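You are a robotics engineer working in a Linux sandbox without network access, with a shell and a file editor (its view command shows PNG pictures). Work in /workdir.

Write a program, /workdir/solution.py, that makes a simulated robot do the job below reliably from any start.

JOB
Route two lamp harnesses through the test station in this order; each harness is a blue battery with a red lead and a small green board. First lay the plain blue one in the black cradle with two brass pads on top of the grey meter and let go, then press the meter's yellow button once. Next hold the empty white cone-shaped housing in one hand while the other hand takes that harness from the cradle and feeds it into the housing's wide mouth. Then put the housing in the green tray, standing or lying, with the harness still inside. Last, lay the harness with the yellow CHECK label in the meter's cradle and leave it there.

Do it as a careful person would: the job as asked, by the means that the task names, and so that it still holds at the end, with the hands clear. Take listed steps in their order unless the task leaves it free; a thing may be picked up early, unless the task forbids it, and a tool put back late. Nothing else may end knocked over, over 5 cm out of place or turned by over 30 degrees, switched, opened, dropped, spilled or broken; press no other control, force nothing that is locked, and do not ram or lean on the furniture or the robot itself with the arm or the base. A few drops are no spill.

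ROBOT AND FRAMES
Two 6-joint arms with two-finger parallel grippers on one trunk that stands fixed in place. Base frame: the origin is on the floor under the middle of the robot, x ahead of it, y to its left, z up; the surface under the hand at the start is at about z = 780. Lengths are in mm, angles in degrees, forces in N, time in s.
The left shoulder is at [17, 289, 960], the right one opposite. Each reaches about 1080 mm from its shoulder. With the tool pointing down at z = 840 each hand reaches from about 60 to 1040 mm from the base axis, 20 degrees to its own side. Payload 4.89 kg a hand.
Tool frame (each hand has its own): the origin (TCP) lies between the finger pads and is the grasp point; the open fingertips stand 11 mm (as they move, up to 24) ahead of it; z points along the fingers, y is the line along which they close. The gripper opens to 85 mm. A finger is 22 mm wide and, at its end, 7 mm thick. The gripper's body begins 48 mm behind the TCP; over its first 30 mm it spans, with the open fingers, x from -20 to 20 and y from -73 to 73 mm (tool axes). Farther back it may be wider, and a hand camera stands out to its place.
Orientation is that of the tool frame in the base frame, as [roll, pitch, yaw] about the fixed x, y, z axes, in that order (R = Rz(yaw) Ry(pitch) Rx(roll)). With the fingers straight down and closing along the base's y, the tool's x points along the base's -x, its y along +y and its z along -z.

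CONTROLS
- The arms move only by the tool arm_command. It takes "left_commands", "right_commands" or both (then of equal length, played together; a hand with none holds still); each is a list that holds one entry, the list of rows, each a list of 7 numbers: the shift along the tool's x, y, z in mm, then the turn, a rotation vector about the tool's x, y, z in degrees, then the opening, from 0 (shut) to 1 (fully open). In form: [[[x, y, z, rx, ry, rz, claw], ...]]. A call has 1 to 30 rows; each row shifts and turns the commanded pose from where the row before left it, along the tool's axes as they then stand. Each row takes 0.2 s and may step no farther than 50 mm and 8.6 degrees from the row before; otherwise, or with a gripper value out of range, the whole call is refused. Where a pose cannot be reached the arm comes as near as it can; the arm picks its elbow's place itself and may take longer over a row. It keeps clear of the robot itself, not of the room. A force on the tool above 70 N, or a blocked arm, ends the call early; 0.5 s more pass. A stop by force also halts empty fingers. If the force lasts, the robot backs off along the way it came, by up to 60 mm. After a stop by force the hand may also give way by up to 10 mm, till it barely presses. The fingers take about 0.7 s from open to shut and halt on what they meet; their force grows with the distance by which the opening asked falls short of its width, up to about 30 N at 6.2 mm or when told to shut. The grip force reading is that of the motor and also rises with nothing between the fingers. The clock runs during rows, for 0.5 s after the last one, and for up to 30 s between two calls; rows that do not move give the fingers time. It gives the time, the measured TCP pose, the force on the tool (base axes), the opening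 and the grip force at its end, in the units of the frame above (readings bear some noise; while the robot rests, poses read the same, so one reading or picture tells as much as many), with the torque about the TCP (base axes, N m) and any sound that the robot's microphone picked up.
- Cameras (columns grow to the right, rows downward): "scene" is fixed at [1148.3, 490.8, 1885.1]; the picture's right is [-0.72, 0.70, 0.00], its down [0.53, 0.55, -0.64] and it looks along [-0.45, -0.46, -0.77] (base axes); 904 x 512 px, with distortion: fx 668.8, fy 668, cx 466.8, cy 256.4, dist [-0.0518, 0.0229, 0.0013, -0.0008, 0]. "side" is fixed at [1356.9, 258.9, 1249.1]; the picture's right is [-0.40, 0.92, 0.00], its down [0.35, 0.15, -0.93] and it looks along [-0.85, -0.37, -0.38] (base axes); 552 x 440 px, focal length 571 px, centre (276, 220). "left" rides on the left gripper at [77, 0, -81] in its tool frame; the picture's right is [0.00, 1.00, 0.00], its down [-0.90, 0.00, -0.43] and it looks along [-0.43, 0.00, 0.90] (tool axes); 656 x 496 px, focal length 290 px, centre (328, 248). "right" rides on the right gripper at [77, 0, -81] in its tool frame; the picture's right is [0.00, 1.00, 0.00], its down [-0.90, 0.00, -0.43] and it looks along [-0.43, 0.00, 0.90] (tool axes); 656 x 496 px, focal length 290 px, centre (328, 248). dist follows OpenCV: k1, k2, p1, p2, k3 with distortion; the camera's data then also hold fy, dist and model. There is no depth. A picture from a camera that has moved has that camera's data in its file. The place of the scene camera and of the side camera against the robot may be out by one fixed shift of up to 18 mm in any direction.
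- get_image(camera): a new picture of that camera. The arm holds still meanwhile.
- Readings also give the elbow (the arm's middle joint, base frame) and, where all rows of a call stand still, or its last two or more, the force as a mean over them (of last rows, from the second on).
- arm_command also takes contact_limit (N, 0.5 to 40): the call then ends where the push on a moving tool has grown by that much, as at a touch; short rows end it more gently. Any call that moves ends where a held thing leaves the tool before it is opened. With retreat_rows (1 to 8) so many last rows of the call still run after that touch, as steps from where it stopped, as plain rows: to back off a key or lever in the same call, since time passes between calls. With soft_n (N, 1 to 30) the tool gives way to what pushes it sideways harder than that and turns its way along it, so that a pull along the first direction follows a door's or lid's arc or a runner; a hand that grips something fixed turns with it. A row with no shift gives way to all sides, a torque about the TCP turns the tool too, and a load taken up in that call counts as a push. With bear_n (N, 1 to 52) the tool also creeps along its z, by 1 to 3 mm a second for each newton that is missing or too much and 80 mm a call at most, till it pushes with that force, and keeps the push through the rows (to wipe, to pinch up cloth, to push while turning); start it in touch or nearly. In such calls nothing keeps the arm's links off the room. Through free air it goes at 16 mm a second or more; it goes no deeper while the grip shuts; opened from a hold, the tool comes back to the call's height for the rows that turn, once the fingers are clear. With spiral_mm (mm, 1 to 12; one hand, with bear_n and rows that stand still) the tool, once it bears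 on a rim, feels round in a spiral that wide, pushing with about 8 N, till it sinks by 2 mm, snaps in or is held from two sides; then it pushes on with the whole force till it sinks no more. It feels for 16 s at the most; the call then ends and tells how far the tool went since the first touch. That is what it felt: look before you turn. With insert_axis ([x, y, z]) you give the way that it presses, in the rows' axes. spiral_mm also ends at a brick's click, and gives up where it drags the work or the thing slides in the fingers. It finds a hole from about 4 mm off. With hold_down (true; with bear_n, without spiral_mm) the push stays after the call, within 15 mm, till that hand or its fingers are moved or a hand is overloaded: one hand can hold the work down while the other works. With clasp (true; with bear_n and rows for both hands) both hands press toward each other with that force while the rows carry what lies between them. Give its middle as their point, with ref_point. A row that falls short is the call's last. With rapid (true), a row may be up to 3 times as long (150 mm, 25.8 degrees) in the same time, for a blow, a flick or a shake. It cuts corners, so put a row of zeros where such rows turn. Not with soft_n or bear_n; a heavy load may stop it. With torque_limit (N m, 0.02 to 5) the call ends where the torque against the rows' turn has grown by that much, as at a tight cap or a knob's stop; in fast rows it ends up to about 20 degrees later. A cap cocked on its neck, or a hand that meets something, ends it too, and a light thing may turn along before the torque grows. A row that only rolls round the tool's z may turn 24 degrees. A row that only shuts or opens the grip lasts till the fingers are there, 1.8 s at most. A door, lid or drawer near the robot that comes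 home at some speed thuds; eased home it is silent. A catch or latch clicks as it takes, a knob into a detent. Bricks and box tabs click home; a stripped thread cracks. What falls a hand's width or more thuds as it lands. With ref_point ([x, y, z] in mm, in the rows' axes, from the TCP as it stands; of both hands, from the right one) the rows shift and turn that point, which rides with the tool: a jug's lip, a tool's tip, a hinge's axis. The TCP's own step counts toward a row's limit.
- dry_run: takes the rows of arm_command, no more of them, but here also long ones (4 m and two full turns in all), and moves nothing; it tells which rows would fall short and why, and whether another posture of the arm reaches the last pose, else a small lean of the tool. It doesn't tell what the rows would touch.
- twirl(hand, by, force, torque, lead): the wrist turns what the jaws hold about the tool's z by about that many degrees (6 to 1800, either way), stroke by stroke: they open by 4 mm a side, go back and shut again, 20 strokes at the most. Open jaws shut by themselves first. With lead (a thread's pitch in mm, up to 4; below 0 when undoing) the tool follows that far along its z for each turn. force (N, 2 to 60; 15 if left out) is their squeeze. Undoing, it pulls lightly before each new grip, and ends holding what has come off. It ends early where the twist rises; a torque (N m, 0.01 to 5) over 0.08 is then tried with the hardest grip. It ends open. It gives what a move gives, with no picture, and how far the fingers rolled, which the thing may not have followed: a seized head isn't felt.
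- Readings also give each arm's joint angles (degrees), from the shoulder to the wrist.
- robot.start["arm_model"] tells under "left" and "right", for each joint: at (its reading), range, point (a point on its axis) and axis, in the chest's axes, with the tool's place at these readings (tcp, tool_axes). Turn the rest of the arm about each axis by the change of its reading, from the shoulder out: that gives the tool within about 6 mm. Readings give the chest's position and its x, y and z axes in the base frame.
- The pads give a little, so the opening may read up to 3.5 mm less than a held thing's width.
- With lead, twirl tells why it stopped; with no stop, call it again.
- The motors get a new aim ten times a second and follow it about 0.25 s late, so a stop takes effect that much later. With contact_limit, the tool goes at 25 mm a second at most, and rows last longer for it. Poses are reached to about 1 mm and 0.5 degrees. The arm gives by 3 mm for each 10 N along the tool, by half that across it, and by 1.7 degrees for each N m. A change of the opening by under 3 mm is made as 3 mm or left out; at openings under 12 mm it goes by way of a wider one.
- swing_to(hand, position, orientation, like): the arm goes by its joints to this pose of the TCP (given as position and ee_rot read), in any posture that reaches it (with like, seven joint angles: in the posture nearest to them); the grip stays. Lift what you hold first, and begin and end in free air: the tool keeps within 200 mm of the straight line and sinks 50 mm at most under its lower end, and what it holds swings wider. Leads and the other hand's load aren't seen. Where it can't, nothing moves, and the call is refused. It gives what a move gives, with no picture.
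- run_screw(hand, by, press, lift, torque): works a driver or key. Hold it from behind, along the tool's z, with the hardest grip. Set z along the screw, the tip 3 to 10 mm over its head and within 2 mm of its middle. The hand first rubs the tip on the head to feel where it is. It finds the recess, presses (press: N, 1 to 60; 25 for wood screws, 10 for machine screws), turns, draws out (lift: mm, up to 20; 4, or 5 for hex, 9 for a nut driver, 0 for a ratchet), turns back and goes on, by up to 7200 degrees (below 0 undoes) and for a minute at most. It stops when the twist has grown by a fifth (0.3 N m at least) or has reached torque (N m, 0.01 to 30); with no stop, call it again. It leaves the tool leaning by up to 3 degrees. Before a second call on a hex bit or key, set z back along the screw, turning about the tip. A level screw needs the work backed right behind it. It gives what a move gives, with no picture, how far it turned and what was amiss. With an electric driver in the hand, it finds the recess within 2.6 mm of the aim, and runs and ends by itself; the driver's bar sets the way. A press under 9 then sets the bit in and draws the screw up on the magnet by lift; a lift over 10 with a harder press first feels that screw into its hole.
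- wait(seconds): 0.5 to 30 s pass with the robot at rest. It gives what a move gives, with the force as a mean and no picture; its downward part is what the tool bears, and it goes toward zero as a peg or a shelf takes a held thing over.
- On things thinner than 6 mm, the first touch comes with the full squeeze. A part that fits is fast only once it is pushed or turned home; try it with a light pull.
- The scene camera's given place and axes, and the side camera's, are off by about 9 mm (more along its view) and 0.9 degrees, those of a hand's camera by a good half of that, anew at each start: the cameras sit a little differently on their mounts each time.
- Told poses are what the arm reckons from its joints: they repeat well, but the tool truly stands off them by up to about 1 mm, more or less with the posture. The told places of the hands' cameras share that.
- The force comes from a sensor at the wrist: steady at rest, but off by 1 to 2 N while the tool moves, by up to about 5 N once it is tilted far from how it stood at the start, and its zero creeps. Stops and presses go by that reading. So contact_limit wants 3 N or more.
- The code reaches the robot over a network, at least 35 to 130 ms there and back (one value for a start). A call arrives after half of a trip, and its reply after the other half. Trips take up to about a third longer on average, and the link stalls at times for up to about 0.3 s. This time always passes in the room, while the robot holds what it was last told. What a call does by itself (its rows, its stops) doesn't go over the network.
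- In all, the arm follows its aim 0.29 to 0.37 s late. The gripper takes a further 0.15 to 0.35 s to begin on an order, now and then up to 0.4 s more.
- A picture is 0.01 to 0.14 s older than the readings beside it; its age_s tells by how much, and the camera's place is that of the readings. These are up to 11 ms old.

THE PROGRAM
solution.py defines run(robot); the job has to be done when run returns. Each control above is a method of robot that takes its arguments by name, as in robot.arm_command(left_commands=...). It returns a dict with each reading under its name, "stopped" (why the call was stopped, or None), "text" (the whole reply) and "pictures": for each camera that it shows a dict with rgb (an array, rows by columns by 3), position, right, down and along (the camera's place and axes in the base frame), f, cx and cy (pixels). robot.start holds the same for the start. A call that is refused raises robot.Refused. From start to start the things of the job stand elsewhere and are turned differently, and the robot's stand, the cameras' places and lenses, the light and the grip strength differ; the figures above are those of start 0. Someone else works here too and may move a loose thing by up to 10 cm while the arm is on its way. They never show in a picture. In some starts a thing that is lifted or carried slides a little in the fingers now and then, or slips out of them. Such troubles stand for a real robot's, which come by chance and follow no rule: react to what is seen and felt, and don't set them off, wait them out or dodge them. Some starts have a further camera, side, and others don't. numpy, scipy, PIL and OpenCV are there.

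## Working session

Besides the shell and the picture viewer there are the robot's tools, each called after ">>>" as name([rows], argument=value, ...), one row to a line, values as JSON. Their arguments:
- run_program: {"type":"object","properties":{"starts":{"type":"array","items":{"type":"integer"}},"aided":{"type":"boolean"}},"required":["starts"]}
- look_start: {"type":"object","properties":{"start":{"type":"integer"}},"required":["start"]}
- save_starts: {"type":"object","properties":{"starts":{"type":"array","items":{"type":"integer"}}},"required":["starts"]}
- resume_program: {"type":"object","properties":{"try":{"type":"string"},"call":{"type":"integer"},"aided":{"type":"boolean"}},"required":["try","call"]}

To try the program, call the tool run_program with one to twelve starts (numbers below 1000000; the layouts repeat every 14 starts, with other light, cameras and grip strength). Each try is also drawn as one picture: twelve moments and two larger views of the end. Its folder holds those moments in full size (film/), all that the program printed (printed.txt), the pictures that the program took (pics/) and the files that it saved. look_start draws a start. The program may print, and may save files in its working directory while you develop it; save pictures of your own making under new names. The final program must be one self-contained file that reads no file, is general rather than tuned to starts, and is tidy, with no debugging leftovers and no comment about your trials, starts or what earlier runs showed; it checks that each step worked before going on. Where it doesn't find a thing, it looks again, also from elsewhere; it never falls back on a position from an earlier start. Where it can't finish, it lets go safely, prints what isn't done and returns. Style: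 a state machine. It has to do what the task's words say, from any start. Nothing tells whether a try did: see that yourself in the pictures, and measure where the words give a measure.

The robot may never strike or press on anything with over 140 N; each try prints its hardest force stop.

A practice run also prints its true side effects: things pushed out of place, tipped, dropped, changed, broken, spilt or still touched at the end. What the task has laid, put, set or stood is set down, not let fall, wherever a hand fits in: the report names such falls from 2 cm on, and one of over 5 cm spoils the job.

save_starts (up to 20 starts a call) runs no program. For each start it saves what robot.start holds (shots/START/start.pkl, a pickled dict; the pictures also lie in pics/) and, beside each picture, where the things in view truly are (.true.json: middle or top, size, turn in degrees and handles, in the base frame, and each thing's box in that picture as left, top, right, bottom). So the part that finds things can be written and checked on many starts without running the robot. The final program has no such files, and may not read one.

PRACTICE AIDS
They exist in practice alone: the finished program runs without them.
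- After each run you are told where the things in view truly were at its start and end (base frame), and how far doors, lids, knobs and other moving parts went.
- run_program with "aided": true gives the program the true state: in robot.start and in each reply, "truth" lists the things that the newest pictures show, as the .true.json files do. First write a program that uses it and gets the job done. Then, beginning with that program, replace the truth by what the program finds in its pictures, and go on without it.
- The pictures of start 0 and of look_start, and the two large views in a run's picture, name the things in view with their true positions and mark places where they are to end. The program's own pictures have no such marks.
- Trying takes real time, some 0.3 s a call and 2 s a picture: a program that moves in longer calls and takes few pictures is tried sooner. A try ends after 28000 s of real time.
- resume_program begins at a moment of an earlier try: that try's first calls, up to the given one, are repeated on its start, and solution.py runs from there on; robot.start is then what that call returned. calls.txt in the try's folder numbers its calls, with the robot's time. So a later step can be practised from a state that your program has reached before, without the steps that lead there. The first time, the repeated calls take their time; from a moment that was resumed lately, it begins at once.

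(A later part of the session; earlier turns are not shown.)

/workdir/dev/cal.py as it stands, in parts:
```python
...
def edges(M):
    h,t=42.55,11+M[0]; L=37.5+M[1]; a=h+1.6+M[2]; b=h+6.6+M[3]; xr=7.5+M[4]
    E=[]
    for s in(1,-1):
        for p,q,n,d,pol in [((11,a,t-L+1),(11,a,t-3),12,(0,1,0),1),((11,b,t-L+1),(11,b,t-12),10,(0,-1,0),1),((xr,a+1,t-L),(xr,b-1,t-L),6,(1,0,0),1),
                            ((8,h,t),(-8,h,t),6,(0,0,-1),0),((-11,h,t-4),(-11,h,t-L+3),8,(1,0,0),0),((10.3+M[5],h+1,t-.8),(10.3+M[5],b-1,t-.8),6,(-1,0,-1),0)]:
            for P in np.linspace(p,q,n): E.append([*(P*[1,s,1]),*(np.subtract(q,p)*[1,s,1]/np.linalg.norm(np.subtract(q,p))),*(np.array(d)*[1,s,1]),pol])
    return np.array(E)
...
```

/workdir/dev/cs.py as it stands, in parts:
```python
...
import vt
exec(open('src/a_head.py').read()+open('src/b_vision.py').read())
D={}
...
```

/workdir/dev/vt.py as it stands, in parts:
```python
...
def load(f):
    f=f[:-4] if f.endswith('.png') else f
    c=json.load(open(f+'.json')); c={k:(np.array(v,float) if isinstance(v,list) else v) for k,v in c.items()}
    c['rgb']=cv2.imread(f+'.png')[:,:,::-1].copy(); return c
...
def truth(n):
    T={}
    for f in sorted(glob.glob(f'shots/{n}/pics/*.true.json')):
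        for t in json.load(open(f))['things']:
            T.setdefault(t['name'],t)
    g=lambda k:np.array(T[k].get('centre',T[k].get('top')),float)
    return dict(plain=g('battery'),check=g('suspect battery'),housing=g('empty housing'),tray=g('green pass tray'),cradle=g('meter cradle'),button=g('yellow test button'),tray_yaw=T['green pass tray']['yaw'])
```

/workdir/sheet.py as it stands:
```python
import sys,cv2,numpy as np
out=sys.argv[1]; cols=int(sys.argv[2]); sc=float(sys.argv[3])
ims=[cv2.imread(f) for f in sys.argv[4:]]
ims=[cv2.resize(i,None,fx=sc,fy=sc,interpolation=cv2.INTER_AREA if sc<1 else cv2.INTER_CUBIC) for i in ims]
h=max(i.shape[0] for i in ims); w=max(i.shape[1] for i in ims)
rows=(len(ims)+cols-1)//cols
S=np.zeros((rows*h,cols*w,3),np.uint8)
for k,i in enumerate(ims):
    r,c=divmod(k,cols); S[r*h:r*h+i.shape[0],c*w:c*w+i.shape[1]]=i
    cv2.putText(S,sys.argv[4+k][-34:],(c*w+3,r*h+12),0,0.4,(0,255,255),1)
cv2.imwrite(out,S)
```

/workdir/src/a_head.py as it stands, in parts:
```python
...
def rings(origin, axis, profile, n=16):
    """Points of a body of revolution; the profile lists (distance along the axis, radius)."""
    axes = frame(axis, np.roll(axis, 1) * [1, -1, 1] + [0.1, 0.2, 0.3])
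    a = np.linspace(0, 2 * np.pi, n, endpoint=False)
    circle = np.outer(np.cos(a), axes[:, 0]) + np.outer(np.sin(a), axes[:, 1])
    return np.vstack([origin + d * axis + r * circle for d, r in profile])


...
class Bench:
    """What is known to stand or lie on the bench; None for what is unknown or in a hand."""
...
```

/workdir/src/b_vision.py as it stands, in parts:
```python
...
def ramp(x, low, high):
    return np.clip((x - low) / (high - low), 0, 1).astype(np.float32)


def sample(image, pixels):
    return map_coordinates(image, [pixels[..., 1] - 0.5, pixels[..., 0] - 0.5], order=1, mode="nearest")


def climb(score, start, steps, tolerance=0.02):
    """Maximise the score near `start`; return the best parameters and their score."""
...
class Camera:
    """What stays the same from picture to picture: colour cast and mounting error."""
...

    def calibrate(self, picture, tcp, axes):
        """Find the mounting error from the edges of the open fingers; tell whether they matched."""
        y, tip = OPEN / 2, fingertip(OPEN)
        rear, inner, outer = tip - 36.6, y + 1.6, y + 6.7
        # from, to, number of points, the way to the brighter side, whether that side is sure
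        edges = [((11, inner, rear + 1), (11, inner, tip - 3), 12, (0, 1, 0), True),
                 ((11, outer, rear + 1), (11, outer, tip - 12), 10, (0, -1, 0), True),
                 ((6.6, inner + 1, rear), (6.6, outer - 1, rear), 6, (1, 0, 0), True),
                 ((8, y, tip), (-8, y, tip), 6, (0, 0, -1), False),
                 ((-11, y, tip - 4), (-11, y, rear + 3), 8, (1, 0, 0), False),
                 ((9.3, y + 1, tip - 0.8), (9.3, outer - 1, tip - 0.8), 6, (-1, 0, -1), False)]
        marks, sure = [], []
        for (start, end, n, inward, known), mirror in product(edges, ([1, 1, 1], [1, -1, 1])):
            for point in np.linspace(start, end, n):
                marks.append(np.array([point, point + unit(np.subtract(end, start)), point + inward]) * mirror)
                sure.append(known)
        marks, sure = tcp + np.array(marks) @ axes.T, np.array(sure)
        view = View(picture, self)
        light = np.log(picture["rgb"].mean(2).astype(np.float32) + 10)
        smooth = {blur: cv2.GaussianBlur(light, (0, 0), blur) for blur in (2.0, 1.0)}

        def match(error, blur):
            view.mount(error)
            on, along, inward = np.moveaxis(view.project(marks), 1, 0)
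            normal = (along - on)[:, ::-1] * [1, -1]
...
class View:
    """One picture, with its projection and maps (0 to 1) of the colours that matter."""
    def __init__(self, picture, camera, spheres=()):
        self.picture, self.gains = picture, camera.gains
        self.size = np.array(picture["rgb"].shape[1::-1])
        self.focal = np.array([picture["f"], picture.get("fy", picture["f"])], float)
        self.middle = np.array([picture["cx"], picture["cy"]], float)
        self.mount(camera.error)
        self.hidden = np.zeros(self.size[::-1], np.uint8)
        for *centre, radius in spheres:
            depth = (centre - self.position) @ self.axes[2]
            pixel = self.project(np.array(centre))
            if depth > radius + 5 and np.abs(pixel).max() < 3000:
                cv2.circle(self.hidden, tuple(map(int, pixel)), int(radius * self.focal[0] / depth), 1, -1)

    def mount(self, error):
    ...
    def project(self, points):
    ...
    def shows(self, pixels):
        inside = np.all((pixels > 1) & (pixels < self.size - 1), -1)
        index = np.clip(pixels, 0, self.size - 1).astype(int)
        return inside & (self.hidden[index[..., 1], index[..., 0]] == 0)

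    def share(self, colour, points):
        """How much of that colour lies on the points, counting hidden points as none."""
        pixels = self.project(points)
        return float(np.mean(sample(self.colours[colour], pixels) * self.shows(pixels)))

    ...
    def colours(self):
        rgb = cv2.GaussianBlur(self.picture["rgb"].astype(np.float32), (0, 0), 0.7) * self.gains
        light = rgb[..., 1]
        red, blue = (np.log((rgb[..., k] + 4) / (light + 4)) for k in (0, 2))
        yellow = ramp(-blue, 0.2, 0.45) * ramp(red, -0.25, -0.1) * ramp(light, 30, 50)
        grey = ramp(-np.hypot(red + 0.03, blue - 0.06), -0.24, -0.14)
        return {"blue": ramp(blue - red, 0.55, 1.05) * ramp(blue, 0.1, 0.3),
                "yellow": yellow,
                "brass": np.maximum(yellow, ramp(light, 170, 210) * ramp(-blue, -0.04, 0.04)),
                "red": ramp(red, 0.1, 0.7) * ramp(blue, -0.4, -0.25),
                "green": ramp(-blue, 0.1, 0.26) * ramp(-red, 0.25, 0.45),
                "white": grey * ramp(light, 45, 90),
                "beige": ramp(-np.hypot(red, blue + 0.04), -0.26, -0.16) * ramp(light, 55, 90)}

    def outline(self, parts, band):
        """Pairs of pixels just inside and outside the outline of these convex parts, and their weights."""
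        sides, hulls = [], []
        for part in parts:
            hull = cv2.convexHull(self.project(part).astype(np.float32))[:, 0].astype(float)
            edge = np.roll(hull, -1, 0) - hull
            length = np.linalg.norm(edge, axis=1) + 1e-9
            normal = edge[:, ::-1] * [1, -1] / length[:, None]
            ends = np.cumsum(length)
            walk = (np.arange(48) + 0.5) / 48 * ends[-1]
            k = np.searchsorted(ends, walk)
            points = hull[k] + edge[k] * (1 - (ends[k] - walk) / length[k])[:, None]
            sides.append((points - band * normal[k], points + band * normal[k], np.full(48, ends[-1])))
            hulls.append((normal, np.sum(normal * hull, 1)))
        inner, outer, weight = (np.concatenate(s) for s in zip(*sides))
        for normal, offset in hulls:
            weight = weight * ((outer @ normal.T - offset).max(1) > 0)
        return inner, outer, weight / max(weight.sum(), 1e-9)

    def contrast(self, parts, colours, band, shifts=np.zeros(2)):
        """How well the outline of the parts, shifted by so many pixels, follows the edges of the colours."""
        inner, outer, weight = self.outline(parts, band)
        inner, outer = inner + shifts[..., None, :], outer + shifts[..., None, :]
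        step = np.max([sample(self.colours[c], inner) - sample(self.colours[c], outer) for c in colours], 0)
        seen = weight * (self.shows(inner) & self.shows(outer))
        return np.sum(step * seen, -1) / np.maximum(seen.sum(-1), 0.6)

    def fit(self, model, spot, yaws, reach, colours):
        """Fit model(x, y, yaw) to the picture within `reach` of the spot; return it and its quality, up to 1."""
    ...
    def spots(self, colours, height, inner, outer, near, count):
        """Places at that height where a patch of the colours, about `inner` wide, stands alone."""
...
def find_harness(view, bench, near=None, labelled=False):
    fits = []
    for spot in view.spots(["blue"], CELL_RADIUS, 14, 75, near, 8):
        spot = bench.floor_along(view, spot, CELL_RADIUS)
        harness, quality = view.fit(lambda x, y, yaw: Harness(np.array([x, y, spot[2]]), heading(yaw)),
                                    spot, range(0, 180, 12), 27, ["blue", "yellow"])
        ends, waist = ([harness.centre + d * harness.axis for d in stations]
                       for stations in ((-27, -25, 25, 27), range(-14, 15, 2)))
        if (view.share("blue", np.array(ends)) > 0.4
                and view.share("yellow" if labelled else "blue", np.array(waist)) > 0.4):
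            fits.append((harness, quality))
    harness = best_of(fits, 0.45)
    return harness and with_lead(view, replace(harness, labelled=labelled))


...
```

```bash
cd /workdir; python - <<'E'
s=open('src/b_vision.py').read()
a=s.index('        yellow = ramp(-blue'); b=s.index('    def outline(self')
new='''        yellow = ramp(-blue, 0.15, 0.4) * ramp(red, -0.28, -0.12) * ramp(light, 30, 50)
        return {"blue": ramp(blue - red, 0.5, 0.95) * ramp(blue, 0.15, 0.35),
                "yellow": yellow,
                "brass": np.maximum(yellow, ramp(light, 170, 210) * ramp(-blue, -0.04, 0.06)),
                "red": ramp(red, 0.1, 0.7) * ramp(blue, -0.4, -0.25),
                "green": ramp(-blue, 0.1, 0.26) * ramp(-red, 0.25, 0.45) * ramp(light, 25, 45),
                "white": ramp(-np.hypot(red + 0.07, blue - 0.1), -0.17, -0.08) * ramp(light, 50, 85),
                "beige": ramp(-np.hypot(red + 0.04, blue + 0.02), -0.22, -0.12) * ramp(light, 55, 90)}

'''
s=s[:a]+new+s[b:]
s=s.replace('''        ends, waist = ([harness.centre + d * harness.axis for d in stations]
                       for stations in ((-27, -25, 25, 27), range(-14, 15, 2)))
        if (view.share("blue", np.array(ends)) > 0.4
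                and view.share("yellow" if labelled else "blue", np.array(waist)) > 0.4):
            fits.append((harness, quality))
''','''        ends, waist = (rings(harness.centre, harness.axis, [(d, 7) for d in stations])
                       for stations in ((-27, -25, 25, 27), range(-14, 15, 2)))
        if (view.share("blue", ends) > 0.35 and view.share("yellow" if labelled else "blue", waist) > 0.35
                and view.share("blue" if labelled else "yellow", waist) < 0.25):
            fits.append((harness, quality))
''')
open('src/b_vision.py','w').write(s)
E
cat > dev/tv.py <<'E'
import sys,time,pickle; sys.path.insert(0,'dev')
import vt
exec(open('src/a_head.py').read()+open('src/b_vision.py').read())
_bo=best_of; Q=[]
def best_of(fits,least):
    Q.append(fits); return _bo(fits,least)
S={}
for n in range(int(sys.argv[1]),int(sys.argv[2])):
    s=pickle.load(open(f'shots/{n}/start.pkl','rb')); T=vt.truth(n); T['meter']=T['cradle']; T['tester']=T['cradle']+[-5,270,0]
    got={}
    for cam in('scene','left','right'):
        pic=s['pictures'][cam]; C=Camera(pic); t0=time.time()
        if cam!='scene':
            if not C.calibrate(pic,np.array(s[cam+'_position']),Rotation.from_euler('xyz',s[cam+'_ee_rot'],degrees=True).as_matrix()): print('CALFAIL')
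        v=View(pic,C); b=Bench()
        for k,f in dict(meter=find_meter,tester=find_tester,tray=find_tray,housing=find_housing,plain=find_harness,check=lambda v,b:find_harness(v,b,labelled=True)).items():
            th=f(v,b); d=S.setdefault((k,cam=='scene'),dict(e=[],t=[],f=[],miss=0))
            err=lambda th:np.linalg.norm((th.centre-T[k])[:2])
            lim=55 if cam=='scene' else 20
            t=[q for x,q in Q[-1] if err(x)<lim]; f=[q for x,q in Q[-1] if err(x)>=lim]
            if t: d['t'].append(max(t))
            if f: d['f'].append(max(f))
            if th is None: d['miss']+=1
            else:
                got[k]=1; d['e'].append(err(th))
                if err(th)>lim or (k in('plain','check') and (th.axis[0]<.9 or th.side<0)): print('BAD',n,cam,k,round(err(th)),max(q for x,q in Q[-1]))
    if len(got)<6: print(n,'only',list(got))
p=lambda a,q,r=2:np.round(np.percentile(a,q),r).tolist() if len(a) else None
for k in sorted(S):
    d=S[k]; print(k,'miss',d['miss'],'of',d['miss']+len(d['e']),'err',p(d['e'],[50,90,100],1),'true',p(d['t'],[0,10,50]),'false',p(d['f'],[50,90,100]))
E
(python dev/tv.py 0 27 > v/o1.txt & python dev/tv.py 27 54 > v/o2.txt; wait); cat v/o1.txt v/o2.txt
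```

```text
BAD 8 scene tester 702 0.6194061123091599
BAD 15 left tester 659 0.5030112237566048
('check', False) miss 8 of 54 err [2.6, 4.9, 7.9] true [0.55, 0.64, 0.69] false None
('check', True) miss 0 of 27 err [15.8, 25.8, 37.7] true [0.56, 0.6, 0.71] false None
('housing', False) miss 8 of 54 err [3.0, 5.1, 9.9] true [0.22, 0.51, 0.75] false [0.3, 0.37, 0.43]
('housing', True) miss 2 of 27 err [16.7, 27.0, 33.2] true [0.34, 0.49, 0.7] false [0.29, 0.32, 0.38]
('meter', False) miss 34 of 54 err [4.9, 6.3, 12.3] true [0.36, 0.44, 0.72] false None
('meter', True) miss 0 of 27 err [13.2, 23.1, 29.1] true [0.73, 0.79, 0.86] false None
('plain', False) miss 4 of 54 err [2.7, 5.0, 7.0] true [0.55, 0.58, 0.64] false [0.4, 0.46, 0.5]
('plain', True) miss 2 of 27 err [17.4, 25.7, 36.0] true [0.56, 0.64, 0.73] false [0.47, 0.73, 0.8]
('tester', False) miss 23 of 54 err [4.7, 12.0, 659.3] true [0.2, 0.35, 0.71] false [0.35, 0.44, 0.5]
('tester', True) miss 7 of 27 err [24.8, 39.4, 702.4] true [0.53, 0.56, 0.77] false [0.37, 0.5, 0.72]
('tray', False) miss 21 of 54 err [3.4, 7.4, 17.1] true [0.31, 0.45, 0.86] false [0.28, 0.48, 0.49]
('tray', True) miss 1 of 27 err [22.9, 35.0, 44.4] true [0.52, 0.79, 0.96] false [0.43, 0.43, 0.43]
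BAD 29 right tester 662 0.5333044285836972
BAD 38 scene tester 922 0.5539366975426674
BAD 46 left tray 24 0.625
BAD 53 right tester 709 0.552941913667478
('check', False) miss 3 of 54 err [2.1, 4.4, 6.8] true [0.58, 0.64, 0.7] false None
('check', True) miss 0 of 27 err [16.7, 29.1, 40.1] true [0.56, 0.59, 0.73] false None
('housing', False) miss 5 of 54 err [2.6, 4.5, 8.6] true [0.29, 0.52, 0.78] false [0.31, 0.41, 0.44]
('housing', True) miss 0 of 27 err [16.9, 31.4, 42.6] true [0.56, 0.63, 0.77] false [0.3, 0.32, 0.36]
('meter', False) miss 33 of 54 err [2.6, 4.7, 7.6] true [0.34, 0.48, 0.63] false [0.2, 0.2, 0.2]
('meter', True) miss 1 of 27 err [13.0, 27.8, 32.7] true [0.62, 0.74, 0.85] false [0.26, 0.26, 0.26]
('plain', False) miss 3 of 54 err [2.2, 4.4, 6.7] true [0.55, 0.58, 0.67] false [0.38, 0.46, 0.58]
('plain', True) miss 1 of 27 err [15.7, 28.4, 39.2] true [0.58, 0.63, 0.75] false [0.49, 0.61, 0.67]
('tester', False) miss 25 of 54 err [4.3, 10.0, 708.9] true [0.23, 0.32, 0.71] false [0.37, 0.46, 0.55]
('tester', True) miss 9 of 27 err [26.3, 34.9, 921.6] true [0.35, 0.54, 0.73] false [0.39, 0.49, 0.55]
('tray', False) miss 14 of 54 err [3.2, 6.0, 24.2] true [0.35, 0.59, 0.96] false [0.59, 0.62, 0.62]
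('tray', True) miss 1 of 27 err [20.5, 38.8, 47.9] true [0.57, 0.65, 0.93] false [0.29, 0.29, 0.29]
```

```bash
cd /workdir; python - <<'E'
import pickle,numpy as np,sys
sys.path.insert(0,'dev'); import vt
np.set_printoptions(precision=0,suppress=True,linewidth=170)
for n in range(14):
    s=pickle.load(open(f'shots/{n}/start.pkl','rb')); T=vt.truth(n)
    print(n,np.array(s['left_position']),np.array(s['right_position']),np.array(s['right_joint angles'])[:1],np.array(s['right_ee_rot']),'cr',T['cradle'][:2],'tray',T['tray'][:2],T['tray_yaw'])
print([k for k in s.keys()]); print(s['arm_model']['left']['range'])
c=vt.load('shots/1/pics/000_right.png')
# floor line of the wall, and the cabinet's foot
for u,v in ((58*1.157,50*1.157),(122*1.157,250*1.157),(150*1.157,62*1.157)): print(vt.hit(c,u,v,0))
E
python sheet.py v/s.png 2 0.9 shots/4/pics/000_right.png shots/7/pics/000_right.png shots/5/pics/000_scene.png shots/13/pics/000_scene.png
```

```text
0 [ 548.  117. 1074.] [ 622. -266. 1088.] [2.] [-180.    0.  180.] cr [955. -70.] tray [457. -70.] -94.0
1 [ 595.  296. 1103.] [ 519. -212. 1092.] [9.] [-180.    0. -180.] cr [1005.  -20.] tray [ 446. -196.] -13.0
2 [ 531.  181. 1139.] [ 638. -301. 1108.] [-1.] [-180.    0. -180.] cr [1005.  -20.] tray [518. -40.] 41.0
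3 [ 575.  215. 1084.] [ 514. -222. 1132.] [8.] [180.   0. 180.] cr [955. -70.] tray [ 527. -320.] 89.0
4 [ 603.  220. 1105.] [ 564. -297. 1114.] [-1.] [ 180.    0. -180.] cr [1005.   30.] tray [ 447. -159.] -179.0
5 [ 515.  220. 1080.] [ 541. -145. 1155.] [16.] [ 180.    0. -180.] cr [905.  30.] tray [ 445. -184.] 44.0
6 [ 507.  239. 1163.] [ 542. -140. 1112.] [16.] [ 180.    0. -180.] cr [955.  30.] tray [ 743. -207.] -85.0
7 [ 529.  185. 1113.] [ 624. -314. 1108.] [-3.] [180.   0. 180.] cr [905. -20.] tray [416.  -8.] 161.0
8 [ 631.  262. 1086.] [ 595. -242. 1105.] [5.] [180.   0. 180.] cr [1005.  -20.] tray [504. -63.] 25.0
9 [ 489.  274. 1128.] [ 540. -153. 1155.] [15.] [-180.   -0. -180.] cr [955.  30.] tray [ 409. -114.] 15.0
10 [ 536.  165. 1171.] [ 635. -454. 1114.] [-17.] [-180.    0.  180.] cr [905. -70.] tray [ 383. -284.] 25.0
11 [ 646.  294. 1067.] [ 518. -214. 1137.] [9.] [180.  -0. 180.] cr [955. -20.] tray [ 462. -122.] 118.0
12 [ 518.  213. 1158.] [ 529. -185. 1173.] [12.] [180.   0. 180.] cr [1005.  -20.] tray [ 475. -101.] 81.0
13 [ 642.  378. 1068.] [ 508. -238. 1140.] [6.] [180.   0. 180.] cr [1005.  -20.] tray [ 645. -117.] -88.0
['stopped', 'text', 'time_s', 'left_position', 'left_ee_rot', 'left_force', 'left_moment', 'left_finger_gap', 'left_grip_force', 'left_joint angles', 'left_elbow', 'right_position', 'right_ee_rot', 'right_force', 'right_moment', 'right_finger_gap', 'right_grip_force', 'right_joint angles', 'right_elbow', 'chest position', 'chest axes', 'pictures', 'arm_model']
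[[-170.0, 170.0], [-95.0, 112.0], [0.0, 0.0], [2.0, 164.0], [-66.0, 273.0], [-170.0, 170.0], [-175.0, 175.0]]
[  281. -1103.     0.]
[ 1222. -1113.     0.]
[ 322. -749.    0.]
```

View /workdir/v/s.png

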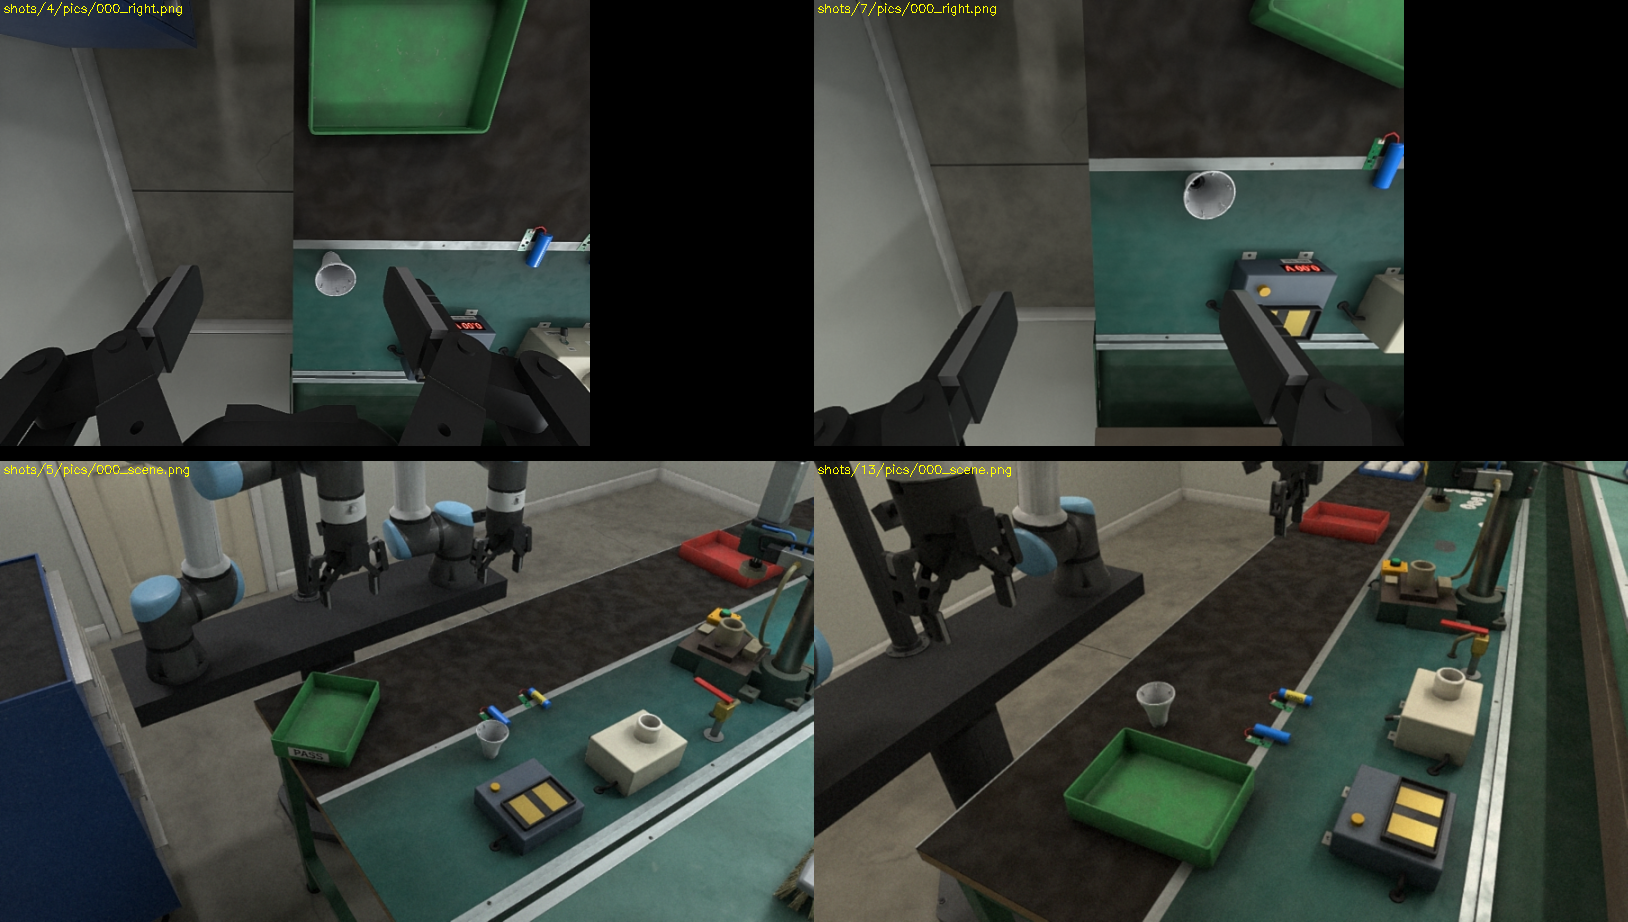

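```bash
cd /workdir; cat > src/a_head.py <<'E'
"""Route two lamp harnesses through the test station.

One hand, the feeder, lays the plain harness in the meter's cradle, presses the
button, takes the harness again and feeds it into the housing, which the other
hand, the holder, holds by its rim and then stands in the tray.  Last, the
harness with the CHECK label is laid in the cradle.

The parts of this file: geometry, the things, seeing, the arms, planning, the
robot, and the state machine.  Lengths are in mm, angles in degrees and forces
in N, in the robot's base frame unless tool axes are named.
"""
from dataclasses import dataclass, replace
from enum import Enum, auto
from functools import cached_property, lru_cache, partial
from itertools import product

import cv2
import numpy as np
from scipy.ndimage import map_coordinates
from scipy.optimize import minimize
from scipy.spatial.distance import cdist
from scipy.spatial.transform import Rotation

UP = np.array([0.0, 0.0, 1.0])
CLOSING = np.array([0.0, 1.0, 0.0])     # the line along which the fingers close, in tool axes

# Sizes of the things.  Heights are above the bench.
BENCH = 780.0
CELL_RADIUS, CELL_HALF = 9.0, 32.5
BOARD_ENDS, BOARD_OUTER, BOARD_TOP, LEAD_REACH = (-41.0, 5.0), 31.0, 3.7, 51.0
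HOUSING_PROFILE = ((0, 33.5), (6, 32.0), (24, 22.5), (60, 16.0), (72, 12.5))    # depth, radius
HOUSING_HALF, RIM_RADIUS, LYING_SLOPE = 36.0, 33.5, 16.3
TRAY_HALF, TRAY_HEIGHT, TRAY_FLOOR = (120.0, 85.0), 50.0, 4.0
TESTER_HALF, TESTER_HEIGHT, SOCKET_HEIGHT = (80.0, 60.0), 70.0, 115.0
# The meter's frame lies in the middle of the cradle, with x pointing away from the button.
METER_MIDDLE, METER_HALF, METER_HEIGHT = (-28.0, 0.0), (76.0, 73.0), 52.0
CRADLE_HALF, CRADLE_FLOOR, CRADLE_RIM = (34.0, 59.0), 56.0, 66.0
PAD_HALF, PAD_OFFSET = (32.0, 19.0), 29.0
BUTTON_PLACE, BUTTON_RADIUS, BUTTON_TOP = (-73.0, -45.0), 9.5, 59.3

# The hand.
OPEN = 85.0
FINGER_HALF, FINGER_THICK, FINGER_LONG = 11.0, 7.0, 36.6


# ---------------------------------------------------------------- geometry

def unit(v):
    v = np.asarray(v, float)
    return v / np.linalg.norm(v)


def heading(azimuth, rise=0.0):
    """The unit vector at that azimuth, raised by `rise` above level."""
    a, r = np.radians(azimuth), np.radians(rise)
    return np.array([np.cos(a) * np.cos(r), np.sin(a) * np.cos(r), np.sin(r)])


def azimuth_of(v):
    return float(np.degrees(np.arctan2(v[1], v[0])))


def turn(axis, degrees):
    return Rotation.from_rotvec(np.asarray(axis, float) * np.radians(degrees)).as_matrix()


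def frame(z, x):
    """The frame with that z axis whose x axis is as near to `x` as can be."""
    z = unit(z)
    x = unit(x - z * (x @ z))
    return np.column_stack([x, np.cross(z, x), z])


def leaning(azimuth, tilt):
    """Tool axes that point down, swung out by `tilt` toward the azimuth, camera uppermost."""
    return frame(heading(azimuth, tilt - 90), heading(azimuth, tilt))


def at_height(xy, height):
    return np.array([xy[0], xy[1], BENCH + height])


def fingertip(gap):
    """How far the fingertips stand ahead of the TCP at that opening."""
    return float(np.interp(gap, [0, 20, 35, 60, 85], [24.0, 23.7, 22.5, 18.5, 11.0]))


def rings(origin, axis, profile, n=16):
    """Points of a body of revolution; the profile lists (distance along the axis, radius)."""
    axes = frame(axis, np.eye(3)[np.abs(axis).argmin()])
    a = np.linspace(0, 2 * np.pi, n, endpoint=False)
    circle = np.outer(np.cos(a), axes[:, 0]) + np.outer(np.sin(a), axes[:, 1])
    return np.vstack([origin + d * axis + r * circle for d, r in profile])


def beads(origin, axis, profile):
    """Spheres (x, y, z, radius) strung along an axis; the profile lists (distance, radius)."""
    return np.array([[*(origin + d * axis), r] for d, r in profile])


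def rectangle(centre, yaw, half):
    x, y = heading(yaw) * half[0], heading(yaw + 90) * half[1]
    return centre + np.array([x + y, x - y, -x - y, -x + y])


@dataclass(frozen=True)
class Pose:
    point: np.ndarray
    axes: np.ndarray

    @classmethod
    def bringing(cls, held, thing, across):
        """The tool pose that puts what is held (in tool axes) where `thing` is, closing along `across`."""
        axes = frame(thing.axis, across) @ frame(held.axis, CLOSING).T
        return cls(thing.centre - axes @ held.centre, axes)

    def shifted(self, shift):
        return Pose(self.point + shift, self.axes)

    def raised(self, height):
        return self.shifted(height * UP)

    def carry(self, held):
        """Where something given in tool axes is."""
        return replace(held, centre=self.point + self.axes @ held.centre, axis=self.axes @ held.axis)

    def step_to(self, other):
        """The shift and the turn to the other pose, in tool axes."""
        return (self.axes.T @ (other.point - self.point),
                Rotation.from_matrix(self.axes.T @ other.axes).as_rotvec(degrees=True))

    def strides_to(self, other, shift=35.0, swing=7.5):
        """How many steps of that size away the other pose is."""
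        way, spin = self.step_to(other)
        return max(np.linalg.norm(way) / shift, np.linalg.norm(spin) / swing)

    def line_to(self, other, shift=35.0):
        """The poses on the straight way to the other pose, one for each row."""
        count, spin = int(np.ceil(self.strides_to(other, shift))), self.step_to(other)[1]
        return [Pose(self.point + (other.point - self.point) * k / count, self.axes @ turn(spin, k / count))
                for k in range(1, count + 1)]


# ---------------------------------------------------------------- the things

@dataclass(frozen=True)
class Harness:
    centre: np.ndarray          # of the battery
    axis: np.ndarray            # from the lead end to the free end
    name: str                   # "plain", or "suspect" with the label
    side: float = 1.0           # +1 with the board to the right of the axis, -1 to its left
    spread: float = BOARD_OUTER  # how far the board stands out from the axis

    colours = ("blue", "yellow")
    gaps = (13.0, 22.0)         # the openings at which fingers hold it

    def parts(self):
        return [rings(self.centre, self.axis, [(-CELL_HALF, CELL_RADIUS), (CELL_HALF, CELL_RADIUS)])]

    def spheres(self):
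        return beads(self.centre, self.axis, [(-24, 30), (8, 11), (25, 11)])

    def corners(self):
        """The corners of the battery, and those of board and lead, as the harness lies."""
        across = self.side * unit(np.cross(self.axis, UP))
        cell = product((-CELL_HALF, CELL_HALF), (-CELL_RADIUS, CELL_RADIUS))
        board = [(u, self.spread) for u in BOARD_ENDS] + [(-LEAD_REACH, 13.0)]
        return [np.array([self.centre + u * self.axis + v * across for u, v in part]) for part in (cell, board)]

    def box(self):
        return Box(self.centre, azimuth_of(self.axis), (CELL_HALF, CELL_RADIUS), self.centre[2] - BENCH + CELL_RADIUS)


@dataclass(frozen=True)
class Housing:
    centre: np.ndarray
    axis: np.ndarray            # out of the mouth

    name = "housing"
    colours = ("white",)
    gaps = (40.0, 72.0)

    @classmethod
    def standing(cls, xy, floor, way=1.0):
        return cls(at_height(xy, floor + HOUSING_HALF), way * UP)

    @classmethod
    def lying(cls, xy, yaw, floor):
        axis = heading(yaw, LYING_SLOPE)
        return cls(at_height(xy, floor + RIM_RADIUS * np.hypot(*axis[:2]) - HOUSING_HALF * axis[2]), axis)

    @property
    def mouth(self):
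        return self.centre + HOUSING_HALF * self.axis

    def parts(self):
        return [rings(self.mouth, -self.axis, piece, 24) for piece in (HOUSING_PROFILE[:3], HOUSING_PROFILE[2:])]

    def spheres(self):
        return beads(self.mouth, -self.axis, [(6, 33), (35, 21), (58, 16)])

    def box(self):
        half = (RIM_RADIUS + 12 * (1 - abs(self.axis[2])), RIM_RADIUS)
        return Box(self.centre, azimuth_of(self.axis), half, np.vstack(self.parts())[:, 2].max() - BENCH)


@dataclass(frozen=True)
class Box:
    """Something upright and rectangular on the bench."""
    centre: np.ndarray
    yaw: float
    half: tuple
    height: float

    def place(self, xy, height):
        return at_height(self.centre + xy[0] * heading(self.yaw) + xy[1] * heading(self.yaw + 90), height)

    def slack(self, points):
        """By how much the points lie within the box, seen from above."""
        local = (points - self.centre) @ np.column_stack([heading(self.yaw), heading(self.yaw + 90)])
        return float(np.min(self.half - np.abs(local)))

    def parts(self):
        return [np.vstack([rectangle(at_height(self.centre, h), self.yaw, self.half) for h in (0, self.height)])]

    def walls(self, thickness):
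        x, y = self.half
        sides = [((s * (x + thickness / 2), 0), (thickness / 2, y + thickness)) for s in (-1, 1)]
        sides += [((0, s * (y + thickness / 2)), (x + thickness, thickness / 2)) for s in (-1, 1)]
        return [Box(self.place(xy, 0), self.yaw, half, self.height) for xy, half in sides]


@dataclass(frozen=True)
class Meter:
    cradle: Box
    button: np.ndarray          # the middle of its top

    @classmethod
    def at(cls, x, y, yaw):
        cradle = Box(at_height((x, y), CRADLE_FLOOR), yaw, CRADLE_HALF, CRADLE_RIM)
        return cls(cradle, cradle.place(BUTTON_PLACE, BUTTON_TOP))

    @property
    def centre(self):
        return self.cradle.centre

    @property
    def body(self):
        return Box(self.cradle.place(METER_MIDDLE, 0), self.cradle.yaw, METER_HALF, METER_HEIGHT)

    def parts(self):
        pads = [rectangle(self.cradle.place((0, s * PAD_OFFSET), CRADLE_FLOOR), self.cradle.yaw, PAD_HALF)
                for s in (-1, 1)]
        return pads + [rings(self.button, -UP, [(0, BUTTON_RADIUS), (BUTTON_TOP - METER_HEIGHT, BUTTON_RADIUS)])]


class Bench(dict):
    """What is known to stand or lie on the bench, by name."""

    def tops(self):
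        """The raised surfaces on which something may rest, highest first, with their heights."""
        tops = [(self["tester"], TESTER_HEIGHT)] if "tester" in self else []
        if "meter" in self:
            tops += [(self["meter"].cradle, CRADLE_FLOOR), (self["meter"].body, METER_HEIGHT)]
        return tops + ([(self["tray"], TRAY_FLOOR)] if "tray" in self else [])

    def floor_under(self, point):
        return next((height for box, height in self.tops() if box.slack(point) > 0), 0.0)

    def rest(self, view, point, lift):
        """Where something seen at `point` is, if that point of it is `lift` above its support."""
        for box, height in self.tops():
            spot = view.slide(point, BENCH + height + lift)
            if box.slack(spot) > 0:
                return spot
        return view.slide(point, BENCH + lift)

    def boxes(self, without=()):
        boxes = []
        for name, thing in self.items():
            if name in without:
                continue
            if name == "meter":
                button = Box(thing.button, 0, (BUTTON_RADIUS, BUTTON_RADIUS), BUTTON_TOP)
                boxes += [thing.body, button, *thing.cradle.walls(5)]
            elif name == "tester":
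                x, y = TESTER_HALF
                socket = replace(thing, half=(x - 25, y - 30), height=SOCKET_HEIGHT)
                switch = replace(thing, half=(x, y + 28), height=48)
                boxes += [thing, socket, switch]
            elif name == "tray":
                boxes += replace(thing, half=(TRAY_HALF[0] - 6, TRAY_HALF[1] - 6)).walls(6)
            else:
                boxes.append(thing.box())
        return boxes
E
python - <<'E'
s=open('/workdir/src/b_vision.py').read()
a=s.index('def best_of')
s=s[:a]+'''def ranked(fits, least):
    """The fitted things of at least that quality, best first."""
    return [thing for thing, quality in sorted(fits, key=lambda fit: -fit[1]) if quality > least]


def find_box(half, height, colour, view, bench, near):
    fits = [view.fit(lambda x, y, yaw: Box(at_height((x, y), 0), yaw, half, height),
                     spot, range(0, 180, 10), 0.75 * half[0], [colour])
            for spot in view.spots([colour], height / 2, 2 * half[1], 4.5 * half[0], near, 4)]
    return next(iter(ranked(fits, 0.63)), None)


def find_meter(view, bench, near):
    fits = [view.fit(Meter.at, spot, range(-180, 180, 10), 30, ["brass"])
            for spot in view.spots(["brass"], CRADLE_FLOOR, 80, 200, near, 5)]
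    for meter in ranked(fits, 0.5):
        if view.share("yellow", meter.button[None]) > 0.5:
            button, _ = climb(lambda xy: view.contrast(replace(meter, button=at_height(xy, BUTTON_TOP)).parts()[2:],
                                                       ["yellow"], 2.0), meter.button[:2], (1, 1))
            return replace(meter, button=at_height(button, BUTTON_TOP))
    return None


def find_housing(view, bench, near):
    """The housing: standing mouth up unless it clearly fits better lying or upside down."""
    fits = []
    for spot in view.spots(Housing.colours, 45, 45, 130, near, 20 if near is None else 5):
        spot = bench.rest(view, spot, 45)
        floor = spot[2] - BENCH - 45
        for model, yaws, doubt in ((lambda x, y, yaw: Housing.standing((x, y), floor), [0], 0.0),
                                   (lambda x, y, yaw: Housing.standing((x, y), floor, -1), [0], 0.12),
                                   (lambda x, y, yaw: Housing.lying((x, y), yaw, floor), range(0, 360, 15), 0.12)):
            housing, quality = view.fit(model, spot, yaws, 28, Housing.colours)
            fits.append((housing, quality - doubt))
    return next(iter(ranked(fits, 0.46)), None)


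def find_harness(name, view, bench, near):
    fits = []
    for spot in view.spots(["blue"], CELL_RADIUS, 14, 75, near, 8):
        spot = bench.rest(view, spot, CELL_RADIUS)
        fits.append(view.fit(lambda x, y, yaw: Harness(np.array([x, y, spot[2]]), heading(yaw), name),
                             spot, range(0, 180, 12), 27, Harness.colours))
    wanted, unwanted = Harness.colours if name == "plain" else Harness.colours[::-1]
    for harness in ranked(fits, 0.42):
        ends, waist = (rings(harness.centre, harness.axis, [(d, 7) for d in stations])
                       for stations in ((-27, -25, 25, 27), range(-14, 15, 2)))
        if min(view.share("blue", ends), view.share(wanted, waist)) > 0.35 and view.share(unwanted, waist) < 0.25:
            harness = with_lead(view, harness)
            if harness:
                return harness
    return None


def with_lead(view, harness):
    """Tell the ends of a lying battery apart by the red lead, and see where its board is."""
    across = np.cross(harness.axis, UP)
    u, v = np.meshgrid(np.arange(-60.0, 60.1), np.arange(-55.0, 55.1))
    pixels = view.project(harness.centre + u[..., None] * harness.axis + v[..., None] * across - 4 * UP)
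    red, green = (sample(view.colours[c], pixels) * view.shows(pixels) for c in ("red", "green"))
    red *= (np.abs(u) > CELL_HALF) & (np.abs(v) < 36)
    if red.sum() < 2:
        return None
    end = np.sign(np.sum(red * np.sign(u)))
    side = np.sign(np.sum(red * (u * end > 0) * v)) or 1.0
    board = (v * side)[(green > 0.5) & (v * side > CELL_RADIUS)]
    spread = np.percentile(board, 98) if 150 < board.size < 1000 else BOARD_OUTER
    return replace(harness, axis=-end * harness.axis, side=-end * side, spread=float(spread))


FINDERS = {"meter": find_meter,
           "tester": partial(find_box, TESTER_HALF, TESTER_HEIGHT, "beige"),
           "tray": partial(find_box, TRAY_HALF, TRAY_HEIGHT, "green"),
           "housing": find_housing,
           "plain": partial(find_harness, "plain"),
           "suspect": partial(find_harness, "suspect")}
LOOSE = ("tray", "housing", "plain", "suspect")


def find_held(view, tool, held):
    """How a held thing sits now (in tool axes), if it has slid or turned between the fingers."""
    def slid(x):
        return replace(held, centre=held.centre + [x[0], 0, x[1]], axis=turn(CLOSING, x[2]) @ held.axis)

    def score(band, x):
        return view.contrast(tool.carry(slid(x)).parts(), held.colours, band) - 0.01 * np.linalg.norm(x / [3, 3, 4])

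    grid = np.array(list(product(range(-12, 13, 6), range(-12, 19, 6), range(-30, 31, 10))), float)
    slide = max(grid, key=partial(score, 6.0))
    for band in (5.0, 2.0):
        slide, quality = climb(partial(score, band), slide, np.array([0.6, 0.6, 1.0]) * band, 0.05)
    return slid(slide) if quality > 0.35 else held


def shows_harness_in(view, housing):
    inside = rings(housing.mouth, -housing.axis, product((0, 15, 30), (4, 10, 16, 22)))
    return view.share("blue", inside) > 0.04
'''
s=s.replace('''            depth = (centre - self.position) @ self.axes[2]
            pixel = self.project(np.array(centre))
            if depth > radius + 5 and np.abs(pixel).max() < 3000:
                cv2.circle(self.hidden, tuple(map(int, pixel)), int(radius * self.focal[0] / depth), 1, -1)
''','''            depth, pixel = (centre - self.position) @ self.axes[2], self.project(np.array(centre))
            if depth > radius + 5 and np.abs(pixel).max() < 3000:
                cv2.circle(self.hidden, tuple(map(int, pixel)), int(max(radius, 3) * self.focal[0] / depth), 1, -1)
''')
s=s.replace('def calibrate(self, picture, tcp, axes):','def calibrate(self, picture, tool):').replace('tcp + np.array(marks) @ axes.T','tool.point + np.array(marks) @ tool.axes.T').replace('tip - 36.6','tip - FINGER_LONG')
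open('/workdir/src/b_vision.py','w').write(s)
E
cat > src/c_arms.py <<'E'


# ---------------------------------------------------------------- the arms

UPPER_ARM, FOREARM, ARM_OFFSET, WRIST_LINK, HAND_LENGTH = 425.0, 392.0, 134.0, 100.0, 242.0
TRUNK = Box(at_height((0, 0), 0), 0, (190.0, 560.0), 90.0)
SIDEWAYS_LIMIT = 680.0


@lru_cache(maxsize=None)
def hand_spheres(gap):
    """The hand at that opening as spheres in tool axes; the fingers are points on their edges."""
    tip, side = fingertip(gap), gap / 2
    body = [(84, 0, -97, 22), (55, 0, -115, 16), (-42, 0, -106, 28), (0, 0, -70, 24),
            (0, 0, -108, 38), (0, 0, -150, 42), (0, 0, -195, 44)]
    finger = [(x, side + y, tip - z, 0) for x, y, z in product(
        (-FINGER_HALF, 0, FINGER_HALF), (0, FINGER_THICK), (0, 4, 8, 13, 19, 25, 31, FINGER_LONG))]
    finger += [(0, side + 11, tip - 46, 15), (0, side / 2 + 34, tip / 2 - 68, 17), (0, 52, -85, 19)]
    return np.vstack([body, finger, np.array(finger) * [1, -1, 1, 1]])


class Arm:
    """One arm: its kinematics in the elbow-up posture, its shape, and its present state."""

    def __init__(self, start, hand):
        model = start["arm_model"][hand]
        self.hand, self.side = hand, 1.0 if hand == "left" else -1.0
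        self.base = start["chest position"] + np.array(model["point"][0]) @ np.array(start["chest axes"])
        self.low, self.high = (np.delete(model["range"], 2, 0) + [3.0, -3.0]).T
        self.low[[2, 4]] = 12.0     # stay away from a straight elbow and a straight wrist
        self.claw, self.held, self.failed = 1.0, None, []
        self.read(start)

    def read(self, reply):
        rotation = Rotation.from_euler("xyz", reply[f"{self.hand}_ee_rot"], degrees=True)
        self.pose = Pose(np.array(reply[f"{self.hand}_position"], float), rotation.as_matrix())
        self.joints = np.delete(reply[f"{self.hand}_joint angles"], 2)
        self.gap = reply[f"{self.hand}_finger_gap"]

    def links(self, q):
        """The links, each as start, end and radius, and the tool's pose at these joint angles."""
        out = -self.side * q[0]
        normal, link = heading(out + 90), heading(out, q[3] - q[1] - q[2])
        inward = -self.side * ARM_OFFSET * normal
        elbow = self.base + UPPER_ARM * heading(out, 90 - q[1])
        wrist = elbow + FOREARM * heading(out, 90 - q[1] - q[2])
        middle = wrist + inward + WRIST_LINK * link
        z = turn(link, self.side * q[4]) @ unit(inward)
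        links = [(self.base + inward, elbow + inward, 62), (elbow, wrist, 56),
                 (wrist, wrist + inward, 52), (wrist + inward, middle, 52)]
        return links, Pose(middle + HAND_LENGTH * z, frame(z, turn(z, -self.side * q[5]) @ -link))

    def solve(self, pose):
        """The joint angles for that pose, or None if it is out of reach."""
        z = pose.axes[:, 2]
        middle = pose.point - HAND_LENGTH * z - self.base
        out = azimuth_of(middle) + self.side * np.degrees(np.arcsin(min(ARM_OFFSET / np.hypot(*middle[:2]), 1)))
        ahead, normal = heading(out), heading(out + 90)
        link = unit(np.cross(z, normal))
        wrist = middle - WRIST_LINK * link
        cosine = ((wrist @ ahead) ** 2 + wrist[2] ** 2 - UPPER_ARM ** 2 - FOREARM ** 2) / (2 * UPPER_ARM * FOREARM)
        if abs(cosine) > 1:
            return None
        elbow = np.arccos(cosine)
        shoulder = np.arctan2(wrist @ ahead, wrist[2]) - np.arctan2(FOREARM * np.sin(elbow), UPPER_ARM + FOREARM * cosine)
        q = np.degrees([-self.side * np.radians(out), shoulder, elbow,
                        shoulder + elbow + np.arctan2(link[2], link @ ahead),
                        np.arccos(-self.side * normal @ z),
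                        self.side * np.arctan2(-link @ pose.axes[:, 1], -link @ pose.axes[:, 0])])
        q[3] = (q[3] + 76) % 360 - 76
        return q if np.all((self.low < q) & (q < self.high)) else None

    def spheres(self, q, gap, held=None):
        links, pose = self.links(q)
        local = np.vstack([hand_spheres(round(gap)), held.spheres() if held else np.zeros((0, 4))])
        arm = [np.linspace([*start, radius], [*end, radius], int(np.linalg.norm(end - start) / 55) + 2)
               for start, end, radius in links]
        return np.vstack([np.column_stack([pose.point + local[:, :3] @ pose.axes.T, local[:, 3]]), *arm])

    def present(self):
        return self.spheres(self.joints, self.gap, self.held)

    def swing(self, start, goal):
        """The poses on the way from one pose to another with all joints turning evenly."""
        ends = self.solve(start), self.solve(goal)
        if any(q is None for q in ends):
            return None
        rough = [self.links(q)[1] for q in np.linspace(*ends, 21)]
        count = int(21 * max(a.strides_to(b) for a, b in zip(rough, rough[1:]))) + 2
        return [self.links(q)[1] for q in np.linspace(*ends, count)[1:]]


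def strain(q):
    """A cost for joints that are near the ends of their useful range."""
    excess = [35 - q[2], q[2] - 140, 30 - q[4], q[4] - 150, abs(q[5]) - 155]
    return 0.2 * np.maximum(excess, 0).sum()


def gap_between(a, b):
    return float((cdist(a[:, :3], b[:, :3]) - a[:, 3:] - b[:, 3]).min())


class Room:
    """The obstacles for an arm: what stands on the bench, each `wider` all round, and the trunk."""

    def __init__(self, bench, without=(), wider=0.0):
        boxes = [replace(box, half=np.add(box.half, wider)) for box in bench.boxes(without)] + [TRUNK]
        self.axes = np.array([[heading(box.yaw), heading(box.yaw + 90), UP] for box in boxes])
        self.middle = np.einsum("bij,bj->bi", self.axes, [at_height(box.centre, 0) for box in boxes])
        self.half = np.array([[*box.half, box.height] for box in boxes])

    def distances(self, spheres):
        """How far each sphere is from the nearest obstacle."""
        d = np.abs(np.einsum("bij,nj->nbi", self.axes, spheres[:, :3]) - self.middle) - self.half
        outside = np.linalg.norm(np.maximum(d, 0), axis=2) + np.minimum(d.max(2), 0)
        return np.minimum(outside.min(1), SIDEWAYS_LIMIT - np.abs(spheres[:, 1])) - spheres[:, 3]

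    def clearance(self, spheres):
        """The least distance from any obstacle or the bench top."""
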